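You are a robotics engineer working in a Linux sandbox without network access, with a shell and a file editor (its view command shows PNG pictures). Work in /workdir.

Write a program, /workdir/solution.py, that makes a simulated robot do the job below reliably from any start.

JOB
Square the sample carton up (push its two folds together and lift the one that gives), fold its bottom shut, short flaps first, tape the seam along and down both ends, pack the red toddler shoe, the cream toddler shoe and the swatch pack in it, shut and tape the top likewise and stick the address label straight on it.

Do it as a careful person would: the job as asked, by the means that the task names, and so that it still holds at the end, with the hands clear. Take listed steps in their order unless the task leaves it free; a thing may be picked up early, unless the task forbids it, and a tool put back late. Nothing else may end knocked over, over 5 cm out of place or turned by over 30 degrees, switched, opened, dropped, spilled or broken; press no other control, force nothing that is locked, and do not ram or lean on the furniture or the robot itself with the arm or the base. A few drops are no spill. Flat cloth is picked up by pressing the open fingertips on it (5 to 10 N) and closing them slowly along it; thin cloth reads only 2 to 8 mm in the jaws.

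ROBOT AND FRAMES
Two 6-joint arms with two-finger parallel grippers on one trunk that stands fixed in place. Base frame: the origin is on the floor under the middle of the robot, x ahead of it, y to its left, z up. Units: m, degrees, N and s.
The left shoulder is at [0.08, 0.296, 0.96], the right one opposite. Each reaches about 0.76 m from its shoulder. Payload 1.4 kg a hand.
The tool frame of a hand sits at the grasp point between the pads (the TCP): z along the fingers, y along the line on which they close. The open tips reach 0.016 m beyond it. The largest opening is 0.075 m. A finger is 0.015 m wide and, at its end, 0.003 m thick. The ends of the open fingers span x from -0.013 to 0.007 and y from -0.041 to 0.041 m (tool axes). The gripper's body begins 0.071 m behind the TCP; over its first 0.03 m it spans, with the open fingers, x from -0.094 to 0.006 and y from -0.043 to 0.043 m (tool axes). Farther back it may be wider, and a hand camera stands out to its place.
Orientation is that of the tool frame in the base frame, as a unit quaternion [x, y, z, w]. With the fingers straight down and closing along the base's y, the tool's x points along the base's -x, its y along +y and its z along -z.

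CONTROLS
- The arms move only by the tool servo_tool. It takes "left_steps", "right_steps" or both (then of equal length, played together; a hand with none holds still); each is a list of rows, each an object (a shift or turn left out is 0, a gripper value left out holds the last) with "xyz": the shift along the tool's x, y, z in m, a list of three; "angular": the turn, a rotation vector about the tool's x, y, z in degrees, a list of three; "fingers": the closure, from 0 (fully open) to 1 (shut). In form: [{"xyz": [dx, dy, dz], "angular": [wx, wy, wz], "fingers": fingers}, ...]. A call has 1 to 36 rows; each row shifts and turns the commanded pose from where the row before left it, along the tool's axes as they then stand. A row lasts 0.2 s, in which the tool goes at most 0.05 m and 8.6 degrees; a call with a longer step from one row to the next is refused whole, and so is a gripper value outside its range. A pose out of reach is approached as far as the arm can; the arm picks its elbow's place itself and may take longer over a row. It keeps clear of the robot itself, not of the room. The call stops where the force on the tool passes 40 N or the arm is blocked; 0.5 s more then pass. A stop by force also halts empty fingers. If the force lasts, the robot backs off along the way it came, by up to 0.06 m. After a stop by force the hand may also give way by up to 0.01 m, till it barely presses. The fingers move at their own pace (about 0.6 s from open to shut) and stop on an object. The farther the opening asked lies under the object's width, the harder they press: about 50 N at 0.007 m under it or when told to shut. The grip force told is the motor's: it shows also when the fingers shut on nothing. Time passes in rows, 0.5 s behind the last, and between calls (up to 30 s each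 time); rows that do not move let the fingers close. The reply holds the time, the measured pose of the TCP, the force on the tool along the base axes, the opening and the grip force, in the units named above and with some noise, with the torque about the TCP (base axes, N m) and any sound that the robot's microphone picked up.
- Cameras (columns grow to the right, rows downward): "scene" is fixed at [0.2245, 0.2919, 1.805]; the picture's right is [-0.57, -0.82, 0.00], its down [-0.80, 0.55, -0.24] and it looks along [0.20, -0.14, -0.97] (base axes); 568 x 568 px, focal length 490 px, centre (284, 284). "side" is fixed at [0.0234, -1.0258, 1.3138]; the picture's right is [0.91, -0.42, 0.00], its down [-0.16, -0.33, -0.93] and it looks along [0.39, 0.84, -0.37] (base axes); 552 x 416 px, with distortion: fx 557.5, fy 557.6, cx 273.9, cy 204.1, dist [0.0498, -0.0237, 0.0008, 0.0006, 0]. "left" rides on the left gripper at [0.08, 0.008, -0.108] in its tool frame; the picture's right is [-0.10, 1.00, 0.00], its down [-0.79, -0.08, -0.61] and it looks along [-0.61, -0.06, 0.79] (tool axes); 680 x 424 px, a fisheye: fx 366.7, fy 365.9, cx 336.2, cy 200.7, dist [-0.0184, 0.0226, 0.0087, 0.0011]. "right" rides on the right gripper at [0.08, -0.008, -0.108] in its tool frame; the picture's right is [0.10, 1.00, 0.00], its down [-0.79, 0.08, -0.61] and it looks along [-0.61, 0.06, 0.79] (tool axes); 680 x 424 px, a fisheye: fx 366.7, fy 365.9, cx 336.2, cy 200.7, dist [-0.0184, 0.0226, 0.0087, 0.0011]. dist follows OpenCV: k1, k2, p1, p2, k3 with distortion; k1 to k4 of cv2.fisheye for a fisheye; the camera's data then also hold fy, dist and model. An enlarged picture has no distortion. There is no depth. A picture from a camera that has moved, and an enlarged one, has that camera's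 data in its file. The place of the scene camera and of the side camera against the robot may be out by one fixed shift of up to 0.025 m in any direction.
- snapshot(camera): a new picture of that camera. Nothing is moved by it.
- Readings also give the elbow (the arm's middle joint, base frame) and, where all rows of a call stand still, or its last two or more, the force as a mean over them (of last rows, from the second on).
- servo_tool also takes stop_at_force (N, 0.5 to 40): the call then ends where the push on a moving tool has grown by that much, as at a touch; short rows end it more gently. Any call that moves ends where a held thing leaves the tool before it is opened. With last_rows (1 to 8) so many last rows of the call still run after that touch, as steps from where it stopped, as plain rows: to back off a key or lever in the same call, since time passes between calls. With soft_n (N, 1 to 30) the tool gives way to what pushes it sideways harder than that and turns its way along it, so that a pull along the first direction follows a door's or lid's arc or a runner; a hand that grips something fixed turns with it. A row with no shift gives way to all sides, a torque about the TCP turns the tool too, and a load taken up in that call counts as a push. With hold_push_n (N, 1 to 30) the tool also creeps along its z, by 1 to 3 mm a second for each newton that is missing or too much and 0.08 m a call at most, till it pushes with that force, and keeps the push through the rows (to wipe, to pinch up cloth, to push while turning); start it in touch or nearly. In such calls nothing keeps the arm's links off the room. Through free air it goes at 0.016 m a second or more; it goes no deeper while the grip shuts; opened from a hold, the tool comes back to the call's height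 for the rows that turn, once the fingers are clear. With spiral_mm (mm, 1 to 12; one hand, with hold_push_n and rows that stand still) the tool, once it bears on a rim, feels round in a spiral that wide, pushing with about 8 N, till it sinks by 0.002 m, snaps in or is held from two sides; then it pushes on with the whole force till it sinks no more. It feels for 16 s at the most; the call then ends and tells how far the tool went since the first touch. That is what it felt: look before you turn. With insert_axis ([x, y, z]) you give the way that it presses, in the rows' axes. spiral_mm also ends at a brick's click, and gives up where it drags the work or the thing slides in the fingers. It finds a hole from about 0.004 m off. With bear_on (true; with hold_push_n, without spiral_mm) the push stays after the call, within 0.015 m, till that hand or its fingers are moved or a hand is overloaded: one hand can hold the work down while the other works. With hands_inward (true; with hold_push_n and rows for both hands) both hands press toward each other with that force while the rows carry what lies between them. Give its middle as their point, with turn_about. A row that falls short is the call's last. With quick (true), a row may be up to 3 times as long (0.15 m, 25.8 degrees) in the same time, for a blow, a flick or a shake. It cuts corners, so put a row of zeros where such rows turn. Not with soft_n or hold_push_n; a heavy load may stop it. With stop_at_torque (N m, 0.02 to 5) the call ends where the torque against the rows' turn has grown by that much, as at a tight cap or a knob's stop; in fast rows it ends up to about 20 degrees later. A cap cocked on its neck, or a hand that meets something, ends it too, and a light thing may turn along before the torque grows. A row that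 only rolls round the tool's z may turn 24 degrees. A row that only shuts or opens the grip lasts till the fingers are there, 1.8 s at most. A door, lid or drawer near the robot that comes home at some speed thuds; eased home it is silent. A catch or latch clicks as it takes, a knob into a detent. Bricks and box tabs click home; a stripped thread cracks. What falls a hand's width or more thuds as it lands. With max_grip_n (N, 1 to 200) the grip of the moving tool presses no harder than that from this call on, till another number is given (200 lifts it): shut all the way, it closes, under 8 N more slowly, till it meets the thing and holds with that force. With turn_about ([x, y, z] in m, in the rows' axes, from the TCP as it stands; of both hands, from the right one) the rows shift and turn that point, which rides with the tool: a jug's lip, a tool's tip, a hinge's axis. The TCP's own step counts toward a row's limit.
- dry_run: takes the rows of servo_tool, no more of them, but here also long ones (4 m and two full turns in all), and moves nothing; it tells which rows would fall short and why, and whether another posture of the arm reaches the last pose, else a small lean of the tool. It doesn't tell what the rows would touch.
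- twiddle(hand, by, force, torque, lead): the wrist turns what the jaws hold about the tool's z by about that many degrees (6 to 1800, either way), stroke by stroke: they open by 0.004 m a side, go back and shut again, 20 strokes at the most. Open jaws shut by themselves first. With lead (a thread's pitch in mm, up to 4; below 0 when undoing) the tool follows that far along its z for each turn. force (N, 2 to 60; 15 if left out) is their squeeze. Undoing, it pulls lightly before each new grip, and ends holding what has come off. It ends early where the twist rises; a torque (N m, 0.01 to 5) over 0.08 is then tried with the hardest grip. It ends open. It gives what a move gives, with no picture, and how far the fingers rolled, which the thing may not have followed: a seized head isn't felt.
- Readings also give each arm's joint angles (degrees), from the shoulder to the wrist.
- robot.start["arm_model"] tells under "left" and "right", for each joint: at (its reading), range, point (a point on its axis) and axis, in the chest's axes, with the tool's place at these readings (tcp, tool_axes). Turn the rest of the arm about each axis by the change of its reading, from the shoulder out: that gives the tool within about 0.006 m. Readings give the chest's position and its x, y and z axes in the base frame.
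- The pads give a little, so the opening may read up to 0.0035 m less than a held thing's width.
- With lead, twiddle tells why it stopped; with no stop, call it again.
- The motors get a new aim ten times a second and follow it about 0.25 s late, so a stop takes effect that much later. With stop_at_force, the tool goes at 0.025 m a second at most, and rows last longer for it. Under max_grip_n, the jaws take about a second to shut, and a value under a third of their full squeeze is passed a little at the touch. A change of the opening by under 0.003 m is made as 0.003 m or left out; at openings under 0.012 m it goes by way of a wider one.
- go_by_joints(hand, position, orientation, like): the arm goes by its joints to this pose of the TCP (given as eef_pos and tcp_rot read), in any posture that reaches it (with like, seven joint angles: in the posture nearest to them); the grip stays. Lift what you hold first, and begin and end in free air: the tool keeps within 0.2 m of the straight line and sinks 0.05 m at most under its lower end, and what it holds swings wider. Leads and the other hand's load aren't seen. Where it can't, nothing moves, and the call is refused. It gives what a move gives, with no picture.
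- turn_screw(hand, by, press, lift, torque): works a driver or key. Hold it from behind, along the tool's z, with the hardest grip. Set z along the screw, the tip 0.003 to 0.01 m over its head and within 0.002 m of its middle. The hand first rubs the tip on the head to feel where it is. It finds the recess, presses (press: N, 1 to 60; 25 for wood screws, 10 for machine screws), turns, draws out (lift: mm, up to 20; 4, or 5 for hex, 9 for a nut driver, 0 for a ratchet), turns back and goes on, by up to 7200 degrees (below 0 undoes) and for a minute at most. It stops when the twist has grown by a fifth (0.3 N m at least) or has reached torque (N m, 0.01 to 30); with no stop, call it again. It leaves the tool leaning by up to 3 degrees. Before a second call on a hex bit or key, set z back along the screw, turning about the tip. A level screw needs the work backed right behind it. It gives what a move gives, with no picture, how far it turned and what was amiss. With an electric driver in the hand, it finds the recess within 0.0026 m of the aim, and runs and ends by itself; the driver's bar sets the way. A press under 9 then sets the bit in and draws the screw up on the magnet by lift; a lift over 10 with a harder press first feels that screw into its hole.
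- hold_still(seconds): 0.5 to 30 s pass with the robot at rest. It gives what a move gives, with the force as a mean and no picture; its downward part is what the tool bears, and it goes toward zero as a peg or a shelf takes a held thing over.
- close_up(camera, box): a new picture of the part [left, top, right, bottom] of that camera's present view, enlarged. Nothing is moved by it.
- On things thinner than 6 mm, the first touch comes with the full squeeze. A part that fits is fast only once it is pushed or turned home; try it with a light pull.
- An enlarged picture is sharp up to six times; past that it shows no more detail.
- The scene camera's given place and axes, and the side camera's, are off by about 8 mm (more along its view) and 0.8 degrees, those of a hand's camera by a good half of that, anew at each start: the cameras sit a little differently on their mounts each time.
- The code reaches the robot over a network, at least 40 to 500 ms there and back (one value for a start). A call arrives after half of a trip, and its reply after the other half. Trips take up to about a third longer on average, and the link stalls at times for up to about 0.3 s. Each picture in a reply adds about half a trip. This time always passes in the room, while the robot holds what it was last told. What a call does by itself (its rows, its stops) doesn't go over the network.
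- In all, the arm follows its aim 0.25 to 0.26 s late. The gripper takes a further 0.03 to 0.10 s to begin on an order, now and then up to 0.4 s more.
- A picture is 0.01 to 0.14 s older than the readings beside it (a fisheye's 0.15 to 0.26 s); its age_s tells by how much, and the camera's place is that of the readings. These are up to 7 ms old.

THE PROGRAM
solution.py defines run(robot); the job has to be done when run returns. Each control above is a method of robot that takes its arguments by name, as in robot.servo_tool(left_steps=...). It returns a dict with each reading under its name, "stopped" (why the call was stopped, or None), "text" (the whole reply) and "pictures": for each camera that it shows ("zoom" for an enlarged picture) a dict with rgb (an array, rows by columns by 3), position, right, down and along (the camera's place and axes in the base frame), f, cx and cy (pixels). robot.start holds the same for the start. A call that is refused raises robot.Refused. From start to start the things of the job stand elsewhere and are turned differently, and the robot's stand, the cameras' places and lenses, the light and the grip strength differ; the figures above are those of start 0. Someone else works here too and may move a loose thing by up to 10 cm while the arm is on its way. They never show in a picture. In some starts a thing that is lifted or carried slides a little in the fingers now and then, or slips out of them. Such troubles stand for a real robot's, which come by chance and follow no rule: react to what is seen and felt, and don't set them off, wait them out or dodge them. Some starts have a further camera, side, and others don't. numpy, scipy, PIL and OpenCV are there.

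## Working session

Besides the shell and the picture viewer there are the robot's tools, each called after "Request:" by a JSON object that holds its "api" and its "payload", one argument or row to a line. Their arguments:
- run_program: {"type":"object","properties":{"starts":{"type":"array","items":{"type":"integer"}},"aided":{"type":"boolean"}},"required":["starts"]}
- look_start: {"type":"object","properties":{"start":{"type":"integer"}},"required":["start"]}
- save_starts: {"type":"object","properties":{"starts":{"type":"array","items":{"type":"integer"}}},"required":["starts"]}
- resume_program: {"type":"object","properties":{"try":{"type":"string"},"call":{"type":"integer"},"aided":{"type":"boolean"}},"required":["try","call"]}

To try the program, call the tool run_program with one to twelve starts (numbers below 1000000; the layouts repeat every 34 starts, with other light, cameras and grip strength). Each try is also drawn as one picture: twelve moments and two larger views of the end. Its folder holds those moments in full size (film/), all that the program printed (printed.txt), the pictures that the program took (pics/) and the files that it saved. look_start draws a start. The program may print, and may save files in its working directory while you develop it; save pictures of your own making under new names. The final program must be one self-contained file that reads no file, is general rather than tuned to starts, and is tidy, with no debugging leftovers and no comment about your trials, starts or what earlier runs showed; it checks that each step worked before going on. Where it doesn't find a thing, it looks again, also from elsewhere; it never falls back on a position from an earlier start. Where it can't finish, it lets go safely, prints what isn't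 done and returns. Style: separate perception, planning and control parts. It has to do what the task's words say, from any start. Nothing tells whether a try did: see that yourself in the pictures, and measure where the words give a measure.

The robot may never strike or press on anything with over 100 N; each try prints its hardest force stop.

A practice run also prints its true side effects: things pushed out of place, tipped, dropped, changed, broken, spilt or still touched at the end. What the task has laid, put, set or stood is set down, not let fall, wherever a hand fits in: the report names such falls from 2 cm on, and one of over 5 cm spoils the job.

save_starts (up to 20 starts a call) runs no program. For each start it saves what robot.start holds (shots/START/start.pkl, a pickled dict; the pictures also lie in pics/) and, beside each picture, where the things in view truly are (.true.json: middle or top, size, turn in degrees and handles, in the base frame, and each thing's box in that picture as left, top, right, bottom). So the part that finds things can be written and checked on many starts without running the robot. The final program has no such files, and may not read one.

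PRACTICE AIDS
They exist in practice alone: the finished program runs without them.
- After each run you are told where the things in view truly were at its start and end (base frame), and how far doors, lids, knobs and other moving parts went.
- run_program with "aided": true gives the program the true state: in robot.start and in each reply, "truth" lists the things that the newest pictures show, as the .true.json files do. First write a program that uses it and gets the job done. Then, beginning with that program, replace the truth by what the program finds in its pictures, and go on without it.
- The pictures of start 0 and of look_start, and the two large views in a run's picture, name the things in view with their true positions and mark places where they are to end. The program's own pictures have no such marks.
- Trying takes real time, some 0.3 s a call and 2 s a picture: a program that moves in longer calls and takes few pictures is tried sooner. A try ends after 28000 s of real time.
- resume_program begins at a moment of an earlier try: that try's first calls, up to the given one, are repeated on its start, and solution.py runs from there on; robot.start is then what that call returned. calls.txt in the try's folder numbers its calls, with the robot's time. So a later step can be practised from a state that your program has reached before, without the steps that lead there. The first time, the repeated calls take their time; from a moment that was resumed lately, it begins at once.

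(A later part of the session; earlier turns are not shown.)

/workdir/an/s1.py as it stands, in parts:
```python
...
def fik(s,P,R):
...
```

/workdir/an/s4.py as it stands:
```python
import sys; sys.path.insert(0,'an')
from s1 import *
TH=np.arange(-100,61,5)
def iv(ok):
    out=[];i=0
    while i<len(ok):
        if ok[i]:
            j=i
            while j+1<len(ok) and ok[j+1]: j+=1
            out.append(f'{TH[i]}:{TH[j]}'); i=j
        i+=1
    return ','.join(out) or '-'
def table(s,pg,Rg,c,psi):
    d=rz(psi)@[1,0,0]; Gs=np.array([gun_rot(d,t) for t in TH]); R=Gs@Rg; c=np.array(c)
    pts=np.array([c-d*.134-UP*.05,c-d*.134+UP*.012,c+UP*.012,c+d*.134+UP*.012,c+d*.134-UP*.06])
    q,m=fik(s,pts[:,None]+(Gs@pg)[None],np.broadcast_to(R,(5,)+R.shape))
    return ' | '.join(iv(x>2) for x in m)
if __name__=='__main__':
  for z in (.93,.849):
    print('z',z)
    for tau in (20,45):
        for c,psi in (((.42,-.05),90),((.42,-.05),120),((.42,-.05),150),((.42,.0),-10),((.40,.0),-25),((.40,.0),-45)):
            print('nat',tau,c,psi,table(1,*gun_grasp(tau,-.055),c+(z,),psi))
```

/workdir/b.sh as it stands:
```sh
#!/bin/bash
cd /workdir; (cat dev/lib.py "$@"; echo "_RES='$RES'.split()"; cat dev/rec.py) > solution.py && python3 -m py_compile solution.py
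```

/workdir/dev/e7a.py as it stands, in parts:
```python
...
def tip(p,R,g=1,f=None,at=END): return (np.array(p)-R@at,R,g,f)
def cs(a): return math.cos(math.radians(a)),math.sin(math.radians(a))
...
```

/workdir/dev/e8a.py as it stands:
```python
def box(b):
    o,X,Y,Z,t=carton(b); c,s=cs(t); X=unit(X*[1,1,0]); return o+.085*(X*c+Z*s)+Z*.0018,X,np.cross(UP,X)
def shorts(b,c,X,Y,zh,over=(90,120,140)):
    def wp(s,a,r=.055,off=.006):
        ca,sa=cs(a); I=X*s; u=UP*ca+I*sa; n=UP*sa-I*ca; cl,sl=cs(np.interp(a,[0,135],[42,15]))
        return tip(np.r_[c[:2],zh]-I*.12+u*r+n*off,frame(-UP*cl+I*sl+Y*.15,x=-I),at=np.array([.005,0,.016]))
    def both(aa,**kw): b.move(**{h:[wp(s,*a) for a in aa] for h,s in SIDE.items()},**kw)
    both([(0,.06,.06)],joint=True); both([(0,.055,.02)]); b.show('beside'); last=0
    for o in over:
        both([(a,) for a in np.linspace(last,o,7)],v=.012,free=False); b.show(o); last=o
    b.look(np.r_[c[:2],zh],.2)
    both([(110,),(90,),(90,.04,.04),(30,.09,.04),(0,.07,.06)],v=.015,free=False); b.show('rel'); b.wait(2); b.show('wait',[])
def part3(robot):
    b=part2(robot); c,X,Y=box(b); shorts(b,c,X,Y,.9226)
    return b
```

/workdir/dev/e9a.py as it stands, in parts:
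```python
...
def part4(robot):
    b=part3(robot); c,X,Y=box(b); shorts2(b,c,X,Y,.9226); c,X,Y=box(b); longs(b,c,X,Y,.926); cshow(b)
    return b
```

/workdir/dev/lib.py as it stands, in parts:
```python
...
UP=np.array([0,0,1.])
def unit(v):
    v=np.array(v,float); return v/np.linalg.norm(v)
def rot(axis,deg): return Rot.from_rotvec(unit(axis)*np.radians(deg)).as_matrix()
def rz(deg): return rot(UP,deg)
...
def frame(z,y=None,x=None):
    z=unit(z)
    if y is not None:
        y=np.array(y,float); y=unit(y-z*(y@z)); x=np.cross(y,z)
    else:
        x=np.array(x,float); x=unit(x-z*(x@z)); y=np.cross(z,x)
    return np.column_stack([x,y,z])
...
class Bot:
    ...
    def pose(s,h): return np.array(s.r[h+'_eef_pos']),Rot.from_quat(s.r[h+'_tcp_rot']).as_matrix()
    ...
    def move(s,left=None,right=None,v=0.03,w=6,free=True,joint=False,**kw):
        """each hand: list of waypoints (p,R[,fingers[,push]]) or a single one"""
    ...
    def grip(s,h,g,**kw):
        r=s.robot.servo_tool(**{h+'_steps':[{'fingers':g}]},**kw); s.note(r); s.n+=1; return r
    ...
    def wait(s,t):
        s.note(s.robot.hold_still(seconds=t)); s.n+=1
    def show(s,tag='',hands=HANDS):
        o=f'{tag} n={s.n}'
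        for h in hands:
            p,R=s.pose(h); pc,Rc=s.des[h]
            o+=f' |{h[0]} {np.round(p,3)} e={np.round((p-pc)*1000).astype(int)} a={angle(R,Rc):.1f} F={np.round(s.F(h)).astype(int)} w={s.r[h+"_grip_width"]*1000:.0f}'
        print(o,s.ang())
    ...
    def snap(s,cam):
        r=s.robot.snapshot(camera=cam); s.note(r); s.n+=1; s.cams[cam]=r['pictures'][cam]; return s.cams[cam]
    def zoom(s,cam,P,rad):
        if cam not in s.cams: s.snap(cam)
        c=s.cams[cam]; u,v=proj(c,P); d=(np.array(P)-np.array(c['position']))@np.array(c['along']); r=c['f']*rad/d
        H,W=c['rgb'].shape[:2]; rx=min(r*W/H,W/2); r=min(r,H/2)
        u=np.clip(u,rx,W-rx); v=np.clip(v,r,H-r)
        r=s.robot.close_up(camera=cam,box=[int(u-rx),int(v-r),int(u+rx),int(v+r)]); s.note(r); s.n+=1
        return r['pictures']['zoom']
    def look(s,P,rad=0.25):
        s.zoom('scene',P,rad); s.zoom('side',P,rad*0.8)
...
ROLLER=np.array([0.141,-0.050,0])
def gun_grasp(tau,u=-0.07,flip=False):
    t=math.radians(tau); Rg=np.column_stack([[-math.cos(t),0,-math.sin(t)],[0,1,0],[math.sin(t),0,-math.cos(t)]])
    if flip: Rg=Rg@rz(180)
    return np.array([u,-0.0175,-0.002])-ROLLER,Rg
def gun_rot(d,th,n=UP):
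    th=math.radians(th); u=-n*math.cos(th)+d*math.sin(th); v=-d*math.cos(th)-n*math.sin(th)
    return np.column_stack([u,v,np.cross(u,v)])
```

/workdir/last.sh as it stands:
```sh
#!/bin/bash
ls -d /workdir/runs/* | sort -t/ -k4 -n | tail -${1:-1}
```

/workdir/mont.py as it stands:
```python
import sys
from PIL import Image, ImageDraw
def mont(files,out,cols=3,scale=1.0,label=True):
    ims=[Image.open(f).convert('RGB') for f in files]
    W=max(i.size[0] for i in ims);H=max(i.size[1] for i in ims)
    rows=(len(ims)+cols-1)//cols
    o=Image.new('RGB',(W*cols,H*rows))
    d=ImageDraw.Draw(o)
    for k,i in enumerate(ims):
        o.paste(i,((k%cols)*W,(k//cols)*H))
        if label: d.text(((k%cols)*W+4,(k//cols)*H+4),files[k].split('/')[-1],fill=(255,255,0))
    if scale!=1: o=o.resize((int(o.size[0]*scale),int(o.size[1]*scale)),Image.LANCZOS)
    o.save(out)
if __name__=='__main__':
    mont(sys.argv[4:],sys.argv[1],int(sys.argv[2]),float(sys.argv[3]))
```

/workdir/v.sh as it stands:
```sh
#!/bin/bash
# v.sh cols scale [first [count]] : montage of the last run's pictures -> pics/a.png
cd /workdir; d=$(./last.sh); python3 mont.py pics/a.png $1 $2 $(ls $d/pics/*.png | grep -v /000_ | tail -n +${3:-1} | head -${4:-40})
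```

Request:
{"api": "resume_program", "payload": {
  "try": "runs/025_start5",
  "call": 62,
  "aided": true
}}

```text
start 5: the program ran to its end; ended at 185 s after 19 calls; force stops 0; side effects: none; picture: runs/026_start5/film.png
truly, at the start (base frame, m): sample carton middle [0.483, -0.041, 0.742], turned -91.0 degrees; toddler shoe middle [0.395, 0.424, 0.762], turned 2.0 degrees; sample carton inside top [0.439, -0.04, 0.828], turned -91.0 degrees; toddler shoe middle [0.384, 0.321, 0.763], turned 11.0 degrees; swatch pack middle [0.578, 0.352, 0.752], turned 60.0 degrees; address label middle [0.439, -0.43, 0.815], turned -91.0 degrees; label feeder middle [0.465, -0.43, 0.777], turned -91.0 degrees; red tape gun middle [0.502, 0.148, 0.769], turned 9.0 degrees; sample carton left bottom flap middle [0.394, -0.003, 0.749], turned to 0.0 degrees (shut 90.0, open 0.0); sample carton right bottom flap middle [0.388, -0.243, 0.745], turned to -0.0 degrees (shut 90.0, open 0.0); sample carton back bottom flap middle [0.385, -0.208, 0.752], turned to 0.0 degrees (shut 90.0, open 0.0); sample carton front bottom flap middle [0.389, -0.038, 0.742], turned to 0.0 degrees (shut 90.0, open 0.0); sample carton left wall middle [0.484, -0.006, 0.749], turned to 2.0 degrees (shut 90.0, open 0.0); sample carton right wall middle [0.478, -0.246, 0.745], turned to 2.0 degrees (shut 90.0, open 0.0); sample carton back wall middle [0.479, -0.211, 0.752], turned to 178.0 degrees (shut 90.0, open 0.0); sample carton left top flap middle [0.574, -0.008, 0.749], turned to 0.0 degrees (shut 90.0, open 0.0)
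truly, at the end (base frame, m): sample carton middle [0.318, -0.048, 0.876], turned -97.0 degrees; toddler shoe middle [0.395, 0.424, 0.762], turned 2.0 degrees; sample carton inside top [0.404, -0.059, 0.921], turned -97.0 degrees; toddler shoe middle [0.384, 0.321, 0.763], turned 11.0 degrees; swatch pack middle [0.578, 0.352, 0.752], turned 60.0 degrees; address label middle [0.439, -0.43, 0.815], turned -91.0 degrees; sample carton front bottom flap middle [0.353, -0.053, 0.953], turned to 53.7 degrees (shut 90.0, open 0.0); sample carton back bottom flap middle [0.456, -0.068, 0.953], turned to 53.6 degrees (shut 90.0, open 0.0); sample carton right bottom flap middle [0.395, -0.139, 0.918], turned to 97.3 degrees (shut 90.0, open 0.0); sample carton back wall middle [0.49, -0.072, 0.876], turned to 90.6 degrees (shut 90.0, open 0.0); sample carton left bottom flap middle [0.414, 0.019, 0.915], turned to 100.7 degrees (shut 90.0, open 0.0); sample carton right wall middle [0.389, -0.181, 0.876], turned to 89.4 degrees (shut 90.0, open 0.0); sample carton left wall middle [0.42, 0.061, 0.876], turned to 89.4 degrees (shut 90.0, open 0.0); sample carton front top flap middle [0.319, -0.048, 0.783], turned to 1.3 degrees (shut 90.0, open 0.0); sample carton back top flap middle [0.49, -0.072, 0.783], turned to 0.4 degrees (shut 90.0, open 0.0); sample carton left top flap middle [0.42, 0.061, 0.787], turned to -0.0 degrees (shut 90.0, open 0.0)
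truly, parts that move: sample carton left bottom flap turns from 90 (shut) to 0 (open) degrees: 0 at the start, 0 to 164.8 on the way, 100.7 at the end; sample carton right bottom flap turns from 90 (shut) to 0 (open) degrees: -0 at the start, -0 to 159.3 on the way, 97.3 at the end; sample carton back bottom flap turns from 90 (shut) to 0 (open) degrees: 0 at the start, -0.6 to 90.6 on the way, 53.6 at the end; sample carton front bottom flap turns from 90 (shut) to 0 (open) degrees: 0 at the start, -0.4 to 90.8 on the way, 53.7 at the end; sample carton left wall turns from 90 (shut) to 0 (open) degrees: 2 at the start, 2 to 90 on the way, 89.4 at the end; sample carton right wall turns from 90 (shut) to 0 (open) degrees: 2 at the start, 2 to 90 on the way, 89.4 at the end; sample carton back wall turns from 90 (shut) to 0 (open) degrees: 178 at the start, 90 to 178 on the way, 90.6 at the end; sample carton left top flap turns from 90 (shut) to 0 (open) degrees: 0 at the start, 0 to 0 on the way, -0 at the end
==== live from call 62
wait n=62 W88 B[101 97 -0 -1] T[0 0 ? ?]
beside n=65 |l [ 0.288 -0.04   0.998] e=[ 1  2 -1] a=0.8 F=[0 0 2] w=0 |r [ 0.513 -0.078  0.997] e=[ 2 -2 -3] a=0.7 F=[5 1 1] w=0 W88 B[101 97 -0 1] T[? 0 1 1]
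(15, 8) n=68 |l [ 0.332 -0.034  0.999] e=[ 9  6 -2] a=2.8 F=[-9  2  0] w=0 |r [ 0.463 -0.082  0.994] e=[-12  -5  -7] a=3.4 F=[9 1 4] w=0 W90 B[101 97 15 24] T[? 0 1 1]
(30, 8.5) n=69 |l [ 0.346 -0.036  0.993] e=[ 6  4 -2] a=2.0 F=[-7  1  2] w=0 |r [ 0.451 -0.081  0.987] e=[ -8  -3 -10] a=2.7 F=[8 1 4] w=0 W90 B[101 97 28 38] T[? 0 1 1]
(45, 8) n=70 |l [ 0.358 -0.037  0.984] e=[ 4  2 -3] a=1.0 F=[-6  2  3] w=0 |r [ 0.439 -0.081  0.978] e=[ -6  -3 -10] a=2.4 F=[8 0 4] w=0 W89 B[101 97 43 52] T[? 0 1 1]
(60, 7) n=71 |l [ 0.368 -0.038  0.973] e=[ 2  1 -2] a=0.4 F=[-4  1  5] w=0 |r [ 0.434 -0.081  0.97 ] e=[ 0 -3 -6] a=1.0 F=[6 2 5] w=0 W89 B[101 97 57 62] T[? 0 1 1]
(75, 6) n=72 |l [ 0.374 -0.039  0.958] e=[ 0  0 -1] a=0.4 F=[-2  0  7] w=0 |r [ 0.429 -0.081  0.958] e=[ 2 -3 -3] a=0.8 F=[3 1 4] w=0 W89 B[101 97 72 74] T[? 0 1 1]
(90, 6) n=73 |l [ 0.375 -0.038  0.939] e=[-3  1 -4] a=1.0 F=[-1  0  6] w=0 |r [ 0.427 -0.081  0.942] e=[ 4 -2 -2] a=1.2 F=[ 2 -1  6] w=0 W89 B[101 97 91 89] T[0 ? 1 0]
rel n=76 |l [ 0.329 -0.042  0.999] e=[ 0 -2 -1] a=0.1 F=[ 2 -1  1] w=0 |r [ 0.47  -0.08   1.004] e=[ 0 -3  3] a=0.7 F=[-4 -1 -2] w=0 W89 B[101 97 47 46] T[0 ? 1 1]
held n=78 |l [ 0.375 -0.038  0.938] e=[-2  1 -4] a=0.7 F=[-2  1  8] w=0 |r [ 0.425 -0.083  0.94 ] e=[ 2 -4 -3] a=1.4 F=[ 1 -1  7] w=0 W89 B[101 97 91 91] T[? 0 1 0]
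rel n=79 |l [ 0.33  -0.041  1.   ] e=[ 1 -1  1] a=0.3 F=[ 2 -1  1] w=0 |r [ 0.47  -0.079  1.004] e=[ 0 -1  4] a=0.6 F=[-3  0 -1] w=0 W89 B[101 97 54 54] T[0 ? 1 0]
      centre [ 0.402 -0.06   0.876] X [-0.13 -0.99 -0.  ] Y [-0.  0. -1.]
```

```bash
cd /workdir
cat > dev/e10a.py <<'E'
def gshow(b,tag,h='left'):
    p,R=b.pose(h); G=R@b.Rg.T; o=p-G@b.pg; s=''
    if 'red tape gun' in b.fresh:
        t=b.T['red tape gun']; c=o-G@ROLLER; hd=c+G@[-0.0935,-0.0175,0]
        s=f"dc={np.round((np.array(t['centre'])-c)*1000)} dh={np.round((np.array(t['handles'][0])-hd)*1000)}"
    c,X,Y=b.box; b.show(tag); print('      roller sYz',np.round(np.array([(c-o)@X,(o-c)@Y,o[2]-.93])*1000),s,[n for n in b.fresh if 'tape' in n and 'gun' not in n])
def part5(robot):
    b=part4(robot); c,X,Y=b.box=box(b); top=np.r_[c[:2],.930]
    Rh=rot(X,10)@frame(-UP*cs(35)[0]-X*cs(35)[1],x=X); Rh=frame(-UP*cs(35)[0]-X*cs(35)[1],x=X)
    t=b.T['red tape gun']; G=rz(t['yaw']); o=np.array(t['centre'])+G@ROLLER
    b.pg,b.Rg=pg,Rg=gun_grasp(20,-0.058); p=o+G@pg; R=G@Rg
    b.move(left=tip(top-X*.17-Y*.06+UP*.07,b.des['left'][1]),right=tip(top+X*.08+UP*.065,Rh,0))
    b.move(left=(p+UP*.2-X*.02,R,.5),right=tip(top+X*.08+UP*.04,Rh,0)); b.show('over')
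    b.move(right=[tip(top+X*.08+UP*.03,Rh,0,UP*0),tip(top+X*.08+UP*.015,Rh,.15,-UP*7),tip(top+X*.08,Rh,.25,-UP*14)],v=.005,free=False); b.show('hold')
    b.snap('left'); t=b.T['red tape gun']; G=rz(t['yaw']); o=np.array(t['centre'])+G@ROLLER; p=o+G@pg; R=G@Rg
    b.at['left']=np.zeros(3); b.move(left=(p+UP*.04,R,.5),v=.02); b.move(left=(p,R,0.5),v=.01); b.grip('left',1); b.wait(.5); gshow(b,'grip')
    b.load['left']=(5.4,Rg.T@(np.array([0.02,0,0])-ROLLER-pg))
    b.move(left=[(p+UP*.08,R),(p+UP*.2+[-.05,.05,0],R)],v=.015); b.at['left']=-Rg.T@pg
    def gp(s,z,th,*a):
        G=gun_rot(-X,th); return (top-X*s+UP*z+G@pg,G@Rg,1)+a
    b.gp=gp; b.top=top
    b.move(left=gp(.03,.09,-70),joint=True); gshow(b,'over')
    b.move(left=gp(0,.035,-65),v=.015); gshow(b,'near'); b.look(top+UP*.05,.2)
    return b
E
cat > dev/x.py <<'E'
def run(robot):
    b=part5(robot); c,X,Y=b.box; gp=b.gp; top=b.top
    def go(tag,*a,look=True):
        b.move(left=[gp(*x) for x in a],v=.006,w=3,free=False); gshow(b,tag)
        if look: b.look(top-X*.08,.14)
    go('press',(0,.012,-65,UP*0),(0,.012,-65,-UP*8),look=False)
    go('roll',(.06,.012,-65,-UP*8))
    go('roll',(.11,.012,-65,-UP*8),look=False)
    go('span',(.16,.02,-65,-UP*0))
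E
RES="runs/026_start5 81" ./b.sh dev/e7a.py dev/e8a.py dev/e9a.py dev/e10a.py dev/x.py; python3 an/fake.py 2>&1 | grep -E '!|Error|line|sim'; tail -3 runs/026_start5/calls.txt
```

```text
   ! limit left [0.  0.  0.  0.  0.  0.6]
sim time 40.20000000000002
79 184.0 s servo_tool
80 184.1 s close_up
81 184.4 s close_up
```

Request:
{"api": "resume_program", "payload": {
  "try": "runs/026_start5",
  "call": 81,
  "aided": true
}}

```text
start 5: the program ran to its end; ended at 227 s after 21 calls; force stops 0; side effects: parcel back bottom is still touched; parcel front bottom is still touched; picture: runs/027_start5/film.png
truly, at the start (base frame, m): sample carton middle [0.483, -0.041, 0.742], turned -91.0 degrees; toddler shoe middle [0.395, 0.424, 0.762], turned 2.0 degrees; sample carton inside top [0.439, -0.04, 0.828], turned -91.0 degrees; toddler shoe middle [0.384, 0.321, 0.763], turned 11.0 degrees; swatch pack middle [0.578, 0.352, 0.752], turned 60.0 degrees; address label middle [0.439, -0.43, 0.815], turned -91.0 degrees; label feeder middle [0.465, -0.43, 0.777], turned -91.0 degrees; red tape gun middle [0.502, 0.148, 0.769], turned 9.0 degrees; sample carton left bottom flap middle [0.394, -0.003, 0.749], turned to 0.0 degrees (shut 90.0, open 0.0); sample carton right bottom flap middle [0.388, -0.243, 0.745], turned to -0.0 degrees (shut 90.0, open 0.0); sample carton back bottom flap middle [0.385, -0.208, 0.752], turned to 0.0 degrees (shut 90.0, open 0.0); sample carton front bottom flap middle [0.389, -0.038, 0.742], turned to 0.0 degrees (shut 90.0, open 0.0); sample carton left wall middle [0.484, -0.006, 0.749], turned to 2.0 degrees (shut 90.0, open 0.0); sample carton right wall middle [0.478, -0.246, 0.745], turned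 to 2.0 degrees (shut 90.0, open 0.0); sample carton back wall middle [0.479, -0.211, 0.752], turned to 178.0 degrees (shut 90.0, open 0.0); sample carton left top flap middle [0.574, -0.008, 0.749], turned to 0.0 degrees (shut 90.0, open 0.0)
truly, at the end (base frame, m): sample carton middle [0.317, -0.05, 0.876], turned -97.0 degrees; toddler shoe middle [0.395, 0.424, 0.762], turned 2.0 degrees; sample carton inside top [0.403, -0.06, 0.921], turned -97.0 degrees; toddler shoe middle [0.384, 0.321, 0.763], turned 11.0 degrees; swatch pack middle [0.578, 0.352, 0.752], turned 60.0 degrees; address label middle [0.439, -0.43, 0.815], turned -91.0 degrees; sample carton right bottom flap middle [0.394, -0.142, 0.918], turned to 97.3 degrees (shut 90.0, open 0.0); sample carton right wall middle [0.388, -0.184, 0.876], turned to 87.7 degrees (shut 90.0, open 0.0); sample carton back bottom flap middle [0.446, -0.072, 0.933], turned to 82.7 degrees (shut 90.0, open 0.0); sample carton front bottom flap middle [0.36, -0.055, 0.928], turned to 88.7 degrees (shut 90.0, open 0.0); sample carton back wall middle [0.488, -0.077, 0.876], turned to 92.3 degrees (shut 90.0, open 0.0); sample carton left bottom flap middle [0.411, 0.016, 0.915], turned to 100.7 degrees (shut 90.0, open 0.0); sample carton right top flap middle [0.387, -0.184, 0.787], turned to -0.0 degrees (shut 90.0, open 0.0); sample carton back top flap middle [0.488, -0.077, 0.783], turned to 1.0 degrees (shut 90.0, open 0.0); sample carton front top flap middle [0.317, -0.05, 0.783], turned to 0.8 degrees (shut 90.0, open 0.0); sample carton left wall middle [0.418, 0.057, 0.876], turned to 87.7 degrees (shut 90.0, open 0.0)
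truly, parts that move: sample carton left bottom flap turns from 90 (shut) to 0 (open) degrees: 0 at the start, 0 to 100.9 on the way, 100.7 at the end; sample carton right bottom flap turns from 90 (shut) to 0 (open) degrees: -0 at the start, -0 to 97.4 on the way, 97.3 at the end; sample carton back bottom flap turns from 90 (shut) to 0 (open) degrees: 0 at the start, -0.6 to 90.6 on the way, 82.7 at the end; sample carton front bottom flap turns from 90 (shut) to 0 (open) degrees: 0 at the start, -0.4 to 90.8 on the way, 88.7 at the end; sample carton left wall turns from 90 (shut) to 0 (open) degrees: 2 at the start, 2 to 90 on the way, 87.7 at the end; sample carton right wall turns from 90 (shut) to 0 (open) degrees: 2 at the start, 2 to 90 on the way, 87.7 at the end; sample carton back wall turns from 90 (shut) to 0 (open) degrees: 178 at the start, 90 to 178 on the way, 92.3 at the end; sample carton left top flap turns from 90 (shut) to 0 (open) degrees: 0 at the start, 0 to 0.8 on the way, 0.8 at the end
==== live from call 81
      centre [ 0.402 -0.06   0.876] X [-0.13 -0.99 -0.  ] Y [-0.  0. -1.]
over n=83 |l [0.454 0.134 0.965] e=[-2  0 -2] a=0.1 F=[-4  1 -2] w=38 |r [ 0.394 -0.148  0.984] e=[1 0 0] a=0.9 F=[3 0 2] w=75 W88 B[101 97 55 54] T[0 0 ? ?]
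hold n=84 |l [0.454 0.134 0.967] e=[-2  0  0] a=0.2 F=[-4  1 -2] w=38 |r [ 0.398 -0.151  0.942] e=[ 5 -2 -1] a=2.0 F=[ 0 -1 18] w=56 W88 B[101 97 90 86] T[0 0 ? 0]
grip n=89 |l [0.455 0.113 0.768] e=[ 1 -1  1] a=0.5 F=[-1  2  4] w=22 |r [ 0.398 -0.151  0.942] e=[ 5 -2 -1] a=1.9 F=[ 0 -1 18] w=56 W88 B[101 97 90 86] T[0 0 ? ?]
      roller sYz [ 228.  224. -158.] dc=[ 0. -1. -2.] dh=[ 0. -1. -1.] []
   ! 90 ['stopped in row 9 (left hand): the held thing left the tool; the commanded pose is now the measured one']
over n=91 |l [0.429 0.148 1.18 ] e=[-4  4 62] a=10.7 F=[ 2 -1  1] w=0 |r [ 0.398 -0.149  0.946] e=[ 5 -1  3] a=1.9 F=[-1  0  4] w=57 W88 B[101 97 89 83] T[? 0 1 1]
      roller sYz [ 25.   9. 171.]  []
near n=92 |l [0.426 0.108 1.093] e=[-1  3 14] a=3.9 F=[-1  2  1] w=0 |r [ 0.399 -0.149  0.947] e=[ 6 -1  3] a=1.9 F=[-1 -1  4] w=57 W88 B[101 97 89 83] T[? 0 1 1]
      roller sYz [-2.  5. 58.]  []
press n=95 |l [0.411 0.12  0.978] e=[-17  15 -77] a=17.7 F=[0 0 1] w=0 |r [ 0.399 -0.149  0.947] e=[ 6 -1  3] a=2.0 F=[ 0 -2  4] w=57 W88 B[101 97 89 83] T[1 0 ? 1]
      roller sYz [ 41. -48. -95.]  []
   ! 96 ['left hand out of reach, approached as far as the arm can: row 6 (row 6: joint 6 at its end (1 is at the shoulder); short by 0.008 m and 0.0 degrees)']
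roll n=96 |l [0.411 0.14  0.979] e=[0 0 0] a=0.0 F=[ 2 -2  0] w=0 |r [ 0.399 -0.149  0.947] e=[ 6 -1  3] a=2.0 F=[-1 -2  4] w=57 W88 B[101 97 89 83] T[? 0 1 1]
      roller sYz [ 60. -52. -93.]  []
   ! limit left [0. 0. 0. 0. 0. 1.]
roll n=99 |l [0.434 0.217 1.018] e=[ -7   3 -38] a=7.7 F=[-3  0 -1] w=0 |r [ 0.399 -0.149  0.947] e=[ 6 -1  4] a=2.0 F=[-1 -2  4] w=57 W88 B[101 97 89 83] T[? 0 1 1]
      roller sYz [117. -22. -32.]  []
   ! limit left [0.  0.  0.  0.  0.  0.6]
span n=100 |l [0.446 0.262 1.104] e=[-2 -1 40] a=7.1 F=[ 0 -2 -2] w=0 |r [ 0.399 -0.149  0.947] e=[ 6 -1  4] a=2.0 F=[ 0 -1  4] w=57 W88 B[101 97 89 83] T[? 0 1 1]
      roller sYz [160.   9.  59.]  []
```

```bash
cd /workdir; ./v.sh 4 0.7 2
```

```text
(no output)
```

View /workdir/pics/a.png

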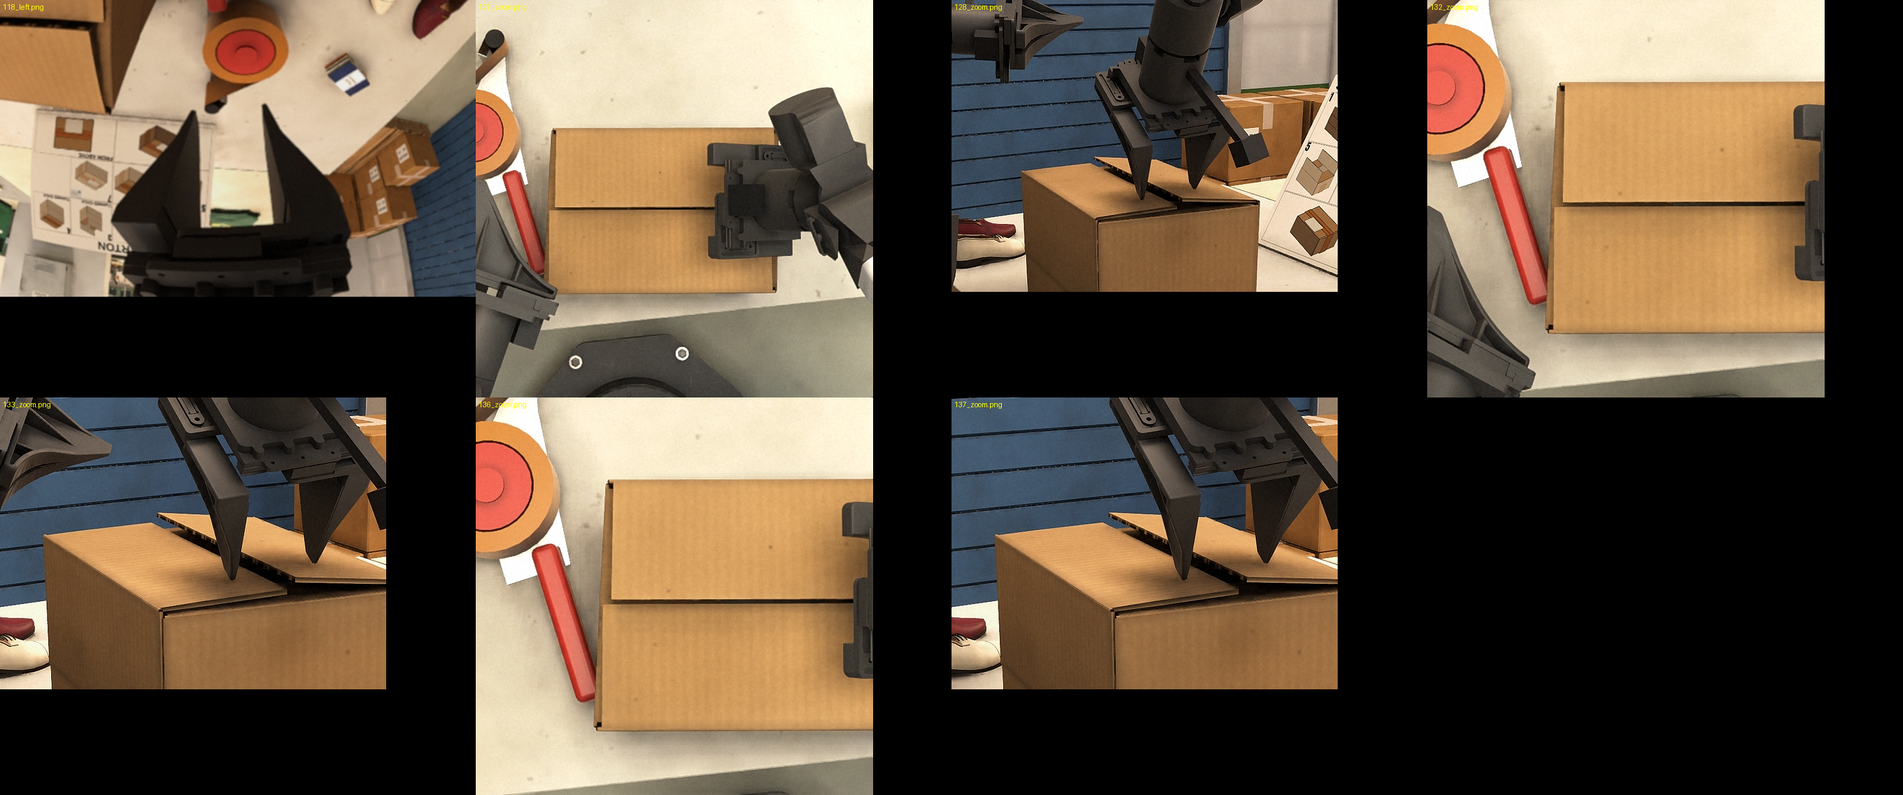

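```bash
cd /workdir; sed -n '86,93p' runs/027_start5/calls.txt; ls runs/027_start5/film; python3 - <<'E'
import pickle
L=[]
with open('runs/027_start5/log.pkl','rb') as f:
    while True:
        try: L.append(pickle.load(f))
        except EOFError: break
for i in (87,88,89,90,91):
    e=L[i]; print(i,e[0],{k:e[2].get(k) for k in ('time','left_eef_pos','left_grip_width','left_gripper_force','left_contact_force')},[ (t['centre'],t['yaw'],t['tilt']) for t in e[2]['truth'] if 'gun' in t['name']])
print(L[90][2]['text'][:300]); print([[round(x,3) for x in r['xyz']+r.get('angular',[])] for r in L[90][1]['left_steps']][:10])
print([ (t['centre'],t['yaw'],t['tilt']) for t in L[93][2]['truth'] if 'gun' in t['name']])
E
```

```text
86 198.1 s servo_tool
87 200.0 s servo_tool
88 201.0 s servo_tool
89 202.2 s hold_still
90 205.2 s servo_tool
91 211.3 s servo_tool
92 213.3 s servo_tool
93 213.5 s close_up
00_131s.png
01_138s.png
02_138s.png
03_146s.png
04_156s.png
05_181s.png
06_181s.png
07_192s.png
08_205s.png
09_216s.png
10_216s.png
11_227s.png
87 servo_tool {'time': 200.0, 'left_eef_pos': [0.4546, 0.1131, 0.7686], 'left_grip_width': 0.038, 'left_gripper_force': 0.1, 'left_contact_force': [0.7, 0.2, 1.5]} [([0.505, 0.147, 0.769], 16.0, 0)]
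88 servo_tool {'time': 201.0, 'left_eef_pos': [0.4549, 0.1134, 0.7685], 'left_grip_width': 0.0218, 'left_gripper_force': 58.6, 'left_contact_force': [-0.2, 0.6, 3.5]} [([0.506, 0.145, 0.769], 16.0, 0)]
89 hold_still {'time': 202.2, 'left_eef_pos': [0.4549, 0.1134, 0.7685], 'left_grip_width': 0.0218, 'left_gripper_force': 58.2, 'left_contact_force': [-1.1, 1.7, 3.9]} [([0.506, 0.145, 0.769], 16.0, 0)]
90 servo_tool {'time': 205.2, 'left_eef_pos': [0.4692, 0.1116, 0.8692], 'left_grip_width': 0.0, 'left_gripper_force': 44.3, 'left_contact_force': [-0.3, -0.8, -0.6]} [([0.503, 0.131, 0.769], 11.0, 0)]
91 servo_tool {'time': 211.3, 'left_eef_pos': [0.4288, 0.1483, 1.1802], 'left_grip_width': 0.0, 'left_gripper_force': 44.7, 'left_contact_force': [1.6, -0.8, 1.1]} []
time: 205.2
left_eef_pos: [0.4692, 0.1116, 0.8692]
left_tcp_rot: [-0.137, 0.969, 0.009, 0.208]
left_contact_force: [-0.3, -0.8, -0.6]
left_wrist_torque: [0.01, 0.01, 0.0]
left_grip_width: 0.0
left_gripper_force: 44.3
left_joint angles: [26.4, 32.0, 0.0, 89.1, 39.2, 104.2, 40.1]
left_elbow: [0.2031, 
[[-0.02, -0.008, -0.014, 1.833, -2.973, -0.318], [-0.021, -0.009, -0.013, 1.833, -2.973, -0.318], [-0.004, 0.001, -0.011, -0.018, 0.401, 0.262], [-0.005, -0.0, -0.013, 0.013, -0.015, -0.005], [-0.005, -0.0, -0.013, 0.012, -0.015, -0.005], [-0.005, -0.0, -0.013, 0.012, -0.014, -0.005], [-0.005, -0.0, -0.013, 0.011, -0.013, -0.004], [-0.005, -0.0, -0.013, 0.01, -0.012, -0.004], [0.008, 0.013, -0.008, -1.126, 1.206, 0.444], [-0.001, 0.006, -0.012, 0.048, 0.045, 0.007]]
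[]
```

```bash
cd /workdir; python3 - <<'E'
s=open('dev/e10a.py').read()
s=s.replace("""    b.load['left']=(5.4,Rg.T@(np.array([0.02,0,0])-ROLLER-pg))
    b.move(left=[(p+UP*.08,R),""","""    for k in (1,2,3,4):
        b.load['left']=(1.35*k,Rg.T@(np.array([0.02,0,0])-ROLLER-pg)); b.move(left=(p+UP*.004*k-X*.003*k,R),free=False); gshow(b,k)
    b.move(right=(None,rot(X,-6)@Rh),free=False); b.show('level')
    b.move(left=[(p+UP*.08-X*.02,R),""")
open('dev/e10a.py','w').write(s)
E
sed -i 's/-65/-68/g' dev/x.py dev/e10a.py
RES="runs/027_start5 89" ./b.sh dev/e7a.py dev/e8a.py dev/e9a.py dev/e10a.py dev/x.py; python3 an/fake.py 2>&1 | grep -E '!|Error|line|sim'
```

```text
sim time 30.000000000000057
```

Request:
{"api": "resume_program", "payload": {
  "try": "runs/027_start5",
  "call": 89,
  "aided": true
}}

```text
start 5: the program ran to its end; ended at 234 s after 18 calls; force stops 0; side effects: parcel back bottom is still touched; parcel front bottom is still touched; parcel gun is still touched; picture: runs/028_start5/film.png
truly, at the start (base frame, m): sample carton middle [0.483, -0.041, 0.742], turned -91.0 degrees; toddler shoe middle [0.395, 0.424, 0.762], turned 2.0 degrees; sample carton inside top [0.439, -0.04, 0.828], turned -91.0 degrees; toddler shoe middle [0.384, 0.321, 0.763], turned 11.0 degrees; swatch pack middle [0.578, 0.352, 0.752], turned 60.0 degrees; address label middle [0.439, -0.43, 0.815], turned -91.0 degrees; label feeder middle [0.465, -0.43, 0.777], turned -91.0 degrees; red tape gun middle [0.502, 0.148, 0.769], turned 9.0 degrees; sample carton left bottom flap middle [0.394, -0.003, 0.749], turned to 0.0 degrees (shut 90.0, open 0.0); sample carton right bottom flap middle [0.388, -0.243, 0.745], turned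 to -0.0 degrees (shut 90.0, open 0.0); sample carton back bottom flap middle [0.385, -0.208, 0.752], turned to 0.0 degrees (shut 90.0, open 0.0); sample carton front bottom flap middle [0.389, -0.038, 0.742], turned to 0.0 degrees (shut 90.0, open 0.0); sample carton left wall middle [0.484, -0.006, 0.749], turned to 2.0 degrees (shut 90.0, open 0.0); sample carton right wall middle [0.478, -0.246, 0.745], turned to 2.0 degrees (shut 90.0, open 0.0); sample carton back wall middle [0.479, -0.211, 0.752], turned to 178.0 degrees (shut 90.0, open 0.0); sample carton left top flap middle [0.574, -0.008, 0.749], turned to 0.0 degrees (shut 90.0, open 0.0)
truly, at the end (base frame, m): sample carton middle [0.32, -0.05, 0.876], turned -97.0 degrees; toddler shoe middle [0.395, 0.424, 0.762], turned 2.0 degrees; sample carton inside top [0.406, -0.061, 0.921], turned -97.0 degrees; toddler shoe middle [0.384, 0.321, 0.763], turned 11.0 degrees; swatch pack middle [0.578, 0.352, 0.752], turned 60.0 degrees; address label middle [0.439, -0.43, 0.815], turned -91.0 degrees; sample carton right bottom flap middle [0.397, -0.142, 0.918], turned to 97.3 degrees (shut 90.0, open 0.0); sample carton right wall middle [0.391, -0.185, 0.876], turned to 87.7 degrees (shut 90.0, open 0.0); red tape gun middle [0.433, 0.206, 1.042], turned -97.0 degrees; sample carton back bottom flap middle [0.448, -0.072, 0.927], turned to 90.4 degrees (shut 90.0, open 0.0); sample carton front bottom flap middle [0.363, -0.055, 0.927], turned to 90.5 degrees (shut 90.0, open 0.0); sample carton back wall middle [0.491, -0.078, 0.876], turned to 92.3 degrees (shut 90.0, open 0.0); sample carton right top flap middle [0.39, -0.185, 0.787], turned to -0.0 degrees (shut 90.0, open 0.0); sample carton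 left bottom flap middle [0.414, 0.015, 0.915], turned to 100.7 degrees (shut 90.0, open 0.0); sample carton back top flap middle [0.489, -0.077, 0.783], turned to 2.9 degrees (shut 90.0, open 0.0); sample carton front top flap middle [0.319, -0.05, 0.783], turned to -1.1 degrees (shut 90.0, open 0.0)
truly, parts that move: sample carton left bottom flap turns from 90 (shut) to 0 (open) degrees: 0 at the start, 0 to 100.7 on the way, 100.7 at the end; sample carton right bottom flap turns from 90 (shut) to 0 (open) degrees: -0 at the start, -0 to 97.3 on the way, 97.3 at the end; sample carton back bottom flap turns from 90 (shut) to 0 (open) degrees: 0 at the start, 0 to 90.4 on the way, 90.4 at the end; sample carton front bottom flap turns from 90 (shut) to 0 (open) degrees: 0 at the start, 0 to 90.5 on the way, 90.5 at the end; sample carton left wall turns from 90 (shut) to 0 (open) degrees: 2 at the start, 2 to 89.4 on the way, 87.7 at the end; sample carton right wall turns from 90 (shut) to 0 (open) degrees: 2 at the start, 2 to 89.4 on the way, 87.7 at the end; sample carton back wall turns from 90 (shut) to 0 (open) degrees: 178 at the start, 90.6 to 178 on the way, 92.3 at the end; sample carton left top flap turns from 90 (shut) to 0 (open) degrees: 0 at the start, 0 to 0 on the way, 0 at the end
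 0.942] e=[ 5 -2 -1] a=1.9 F=[ 0 -1 18] w=56 W88 B[101 97 90 86] T[? 0 ? 0]
      roller sYz [ 230.  224. -158.] dc=[-1. -3. -2.] dh=[-1. -3. -2.] []
2 n=91 |l [0.456 0.117 0.77 ] e=[ 1 -3 -5] a=0.3 F=[ 2 -2 -4] w=22 |r [ 0.398 -0.151  0.942] e=[ 5 -2 -1] a=1.9 F=[ 0 -1 17] w=56 W88 B[101 97 90 86] T[? 0 ? 0]
      roller sYz [ 231.  224. -157.] dc=[-1. -3. -3.] dh=[-2. -3. -3.] []
3 n=92 |l [0.455 0.121 0.773] e=[-1 -2 -6] a=0.8 F=[ 3 -3 -5] w=22 |r [ 0.398 -0.151  0.942] e=[ 5 -2 -1] a=1.9 F=[ 0 -1 18] w=56 W88 B[101 97 90 86] T[? 0 ? 0]
      roller sYz [ 234.  223. -156.] dc=[-2. -4. -4.] dh=[-1. -3. -2.] []
4 n=93 |l [0.457 0.124 0.78 ] e=[ 1 -2 -3] a=0.6 F=[ 4 -2 -6] w=22 |r [ 0.398 -0.151  0.942] e=[ 5 -2 -1] a=1.9 F=[ 0 -1 18] w=56 W88 B[101 97 90 86] T[? 0 ? 0]
      roller sYz [ 236.  225. -147.] dc=[-2. -3. -4.] dh=[-1. -2. -2.] []
level n=94 |l [0.456 0.124 0.78 ] e=[ 1 -2 -3] a=0.6 F=[ 4 -2 -7] w=22 |r [ 0.403 -0.153  0.942] e=[10 -4 -1] a=2.4 F=[-3  0 12] w=56 W88 B[101 97 90 90] T[? 0 ? 3]
over n=96 |l [0.433 0.144 1.131] e=[ 1  0 12] a=2.0 F=[ 2 -1 -2] w=22 |r [ 0.402 -0.153  0.942] e=[10 -4 -1] a=2.5 F=[-3  0 13] w=56 W88 B[101 97 90 90] T[? 0 -1 3]
      roller sYz [ 28.   3. 106.] dc=[-3. -0.  3.] dh=[-4. -1.  4.] []
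near n=97 |l [0.428 0.111 1.071] e=[0 0 1] a=0.4 F=[ 0  0 -2] w=22 |r [ 0.402 -0.153  0.942] e=[10 -4 -1] a=2.4 F=[-2  0 12] w=56 W88 B[101 97 90 90] T[? 0 ? 3]
      roller sYz [-0.  0. 37.] dc=[-2. -1.  3.] dh=[-4. -1.  4.] []
   ! 100 ['heard: rip']
press n=100 |l [0.426 0.112 1.041] e=[-2  1 -6] a=1.4 F=[0 1 6] w=22 |r [ 0.403 -0.153  0.942] e=[10 -4 -1] a=2.7 F=[-2  1 12] w=56 W88 B[101 97 90 90] T[? 0 ? 3]
      roller sYz [ 3. -3.  2.] dc=[-1. -1.  7.] dh=[-3. -0.  5.] []
   ! 101 ['heard: rip']
roll n=101 |l [0.432 0.169 1.04 ] e=[-3 -1 -7] a=2.0 F=[ 2 -2  1] w=22 |r [ 0.403 -0.153  0.942] e=[10 -4 -1] a=2.8 F=[-3  1 11] w=56 W88 B[101 97 90 90] T[? 0 ? 3]
      roller sYz [60. -9.  2.] dc=[-3. -3.  7.] dh=[-4. -2.  6.] []
   ! 104 ['heard: rip, rip']
roll n=104 |l [0.438 0.217 1.039] e=[-4 -3 -8] a=2.0 F=[ 2 -3  2] w=22 |r [ 0.403 -0.153  0.942] e=[10 -4 -1] a=2.8 F=[-3  0 12] w=56 W88 B[101 97 90 90] T[? 0 -1 3]
      roller sYz [108.  -9.   3.] dc=[-3. -3.  7.] dh=[-4. -3.  6.] []
span n=105 |l [0.446 0.268 1.046] e=[-3 -2 -8] a=2.3 F=[-3 -1 -4] w=22 |r [ 0.403 -0.153  0.942] e=[10 -4 -1] a=2.8 F=[-3  1 12] w=56 W88 B[101 97 90 90] T[? 0 -1 3]
      roller sYz [161.  -6.   6.] dc=[-3. -2.  3.] dh=[-4. -2.  3.] []
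```

```bash
cd /workdir; ./v.sh 3 0.7 1
```

```text
(no output)
```

View /workdir/pics/a.png

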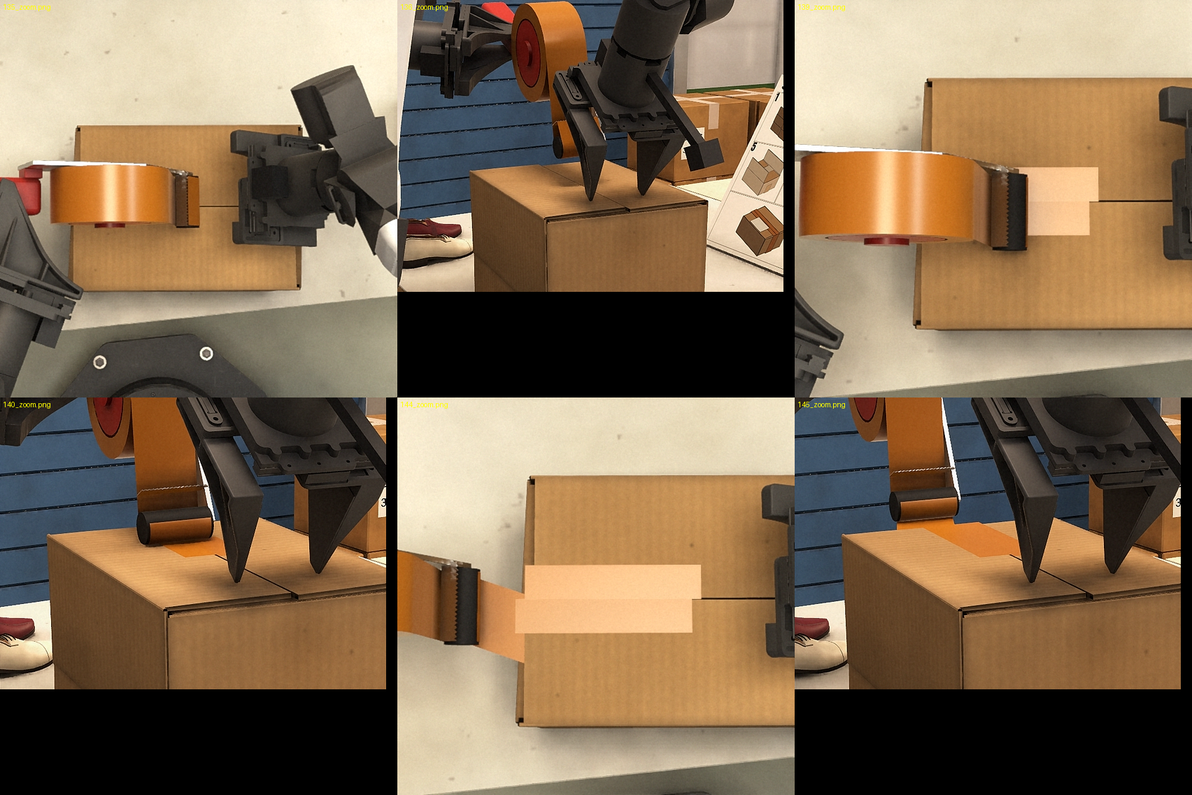

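```bash
cd /workdir
cat >> dev/e10a.py <<'E'
def part6(robot):
    b=part5(robot); c,X,Y=b.box; gp=b.gp; top=b.top
    def go(tag,*a,look=True):
        b.move(left=[gp(*x) for x in a],v=.006,w=3,free=False); gshow(b,tag)
        if look: b.look(top-X*.08,.14)
    go('press',(0,.012,-68,UP*0),(0,.012,-68,-UP*8),look=False)
    go('roll',(.06,.012,-68,-UP*8))
    go('roll',(.11,.012,-68,-UP*8),look=False)
    go('span',(.16,.02,-68,-UP*0))
    return b
E
cat > dev/x.py <<'E'
def run(robot):
    b=part6(robot); c,X,Y=b.box; top=b.top; pg,Rg=b.pg,b.Rg
    def gp(s,z,th,f,yaw=0):
        G=gun_rot(rz(yaw)@-X,th); return (top-X*s+Y*.008+UP*z+G@pg,G@Rg,1,f)
    def go(tag,*a,look=False):
        b.move(left=[gp(*x) for x in a],v=.006,w=3,free=False); gshow(b,tag)
        if look: b.zoom('scene',top-X*.12,.12)
    O=UP*0
    go('down free',(.145,-.03,-68,O),look=True)
    go('touch',(.135,-.03,-68,X*4))
    go('down',(.135,-.06,-68,X*4),look=True)
    go('off',(.145,-.06,-68,O))
    go('tilt',(.155,-.065,-45,O,30))
    go('tilt',(.155,-.065,-25,O,45))
    go('tilt',(.155,-.065,-10,O,50),look=True)
    go('tilt',(.155,-.065,0,O,55),look=True)
    b.move(right=(b.des['right'][0]+UP*.04,None,None,O),v=.005,free=False); b.show('right off'); b.look(top,.2)
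    go('away',(.19,-.04,-20,O,50),look=True)
    go('away',(.21,.03,-40,O,40),look=True)
E
RES="runs/028_start5 107" ./b.sh dev/e7a.py dev/e8a.py dev/e9a.py dev/e10a.py dev/x.py; python3 an/fake.py 2>&1 | grep -E '!|Error|line|sim'
```

```text
   ! limit left [0.  0.  0.  0.  0.  1.9]
   ! limit left [ 0.   0.   0.  19.7  0.   0. ]
   ! limit left [ 0.   0.   0.  15.7  0.   0. ]
sim time 32.900000000000034
```

```bash
cd /workdir; cat > /tmp/a.py <<'E'
import sys; sys.path.insert(0,'an')
from s4 import *
pg,Rg=gun_grasp(20,-.058); X=unit([-.13,-.99,0]); top=np.array([.402,-.06,.93])
for s,z in ((.135,-.06),(.155,-.065),(.19,-.04),(.21,.03)):
  print(s,z)
  for yaw in range(0,100,10):
    Gs=np.array([gun_rot(rz(yaw)@-X,t) for t in TH]); q,m=fik(1,top-X*s+UP*z+Gs@pg,Gs@Rg); print('  ',yaw,iv(m>1),end='')
  print()
E
python3 /tmp/a.py
```

```text
0.135 -0.06
   0 -70:-65   10 -70:-65   20 -65:-55   30 -65:-35   40 -75:10   50 -85:-10   60 -65:-50   70 -   80 -   90 -
0.155 -0.065
   0 -70:-70   10 -70:-65   20 -60:-60   30 -60:-45   40 -70:15   50 -80:-5   60 -80:-35   70 -   80 -   90 -
0.19 -0.04
   0 -80:-70   10 -75:-65   20 -65:-60   30 -65:-55   40 -65:20   50 -75:0   60 -85:-25   70 -   80 -   90 -
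0.21 0.03
   0 -90:-70   10 -90:-70   20 -80:-65   30 -75:-55   40 -75:15   50 -80:-5   60 -80:-30   70 -   80 -   90 -
```

```bash
cd /workdir; sed -i 's/(.155,-.065,-45,O,30)/(.145,-.06,-64,O,20),(.145,-.06,-55,O,32),(.145,-.06,-45,O,41)/; s/(.155,-.065,-25,O,45)/(.15,-.07,-25,O,41)/; s/(.155,-.065,-10,O,50)/(.153,-.075,-10,O,41)/; s/(.155,-.065,0,O,55)/(.153,-.08,10,O,40)/; s/(.19,-.04,-20,O,50)/(.19,-.04,-20,O,43)/' dev/x.py
RES="runs/028_start5 107" ./b.sh dev/e7a.py dev/e8a.py dev/e9a.py dev/e10a.py dev/x.py; python3 an/fake.py 2>&1 | grep -E '!|Error|line|sim'
```

```text
sim time 36.900000000000034
```

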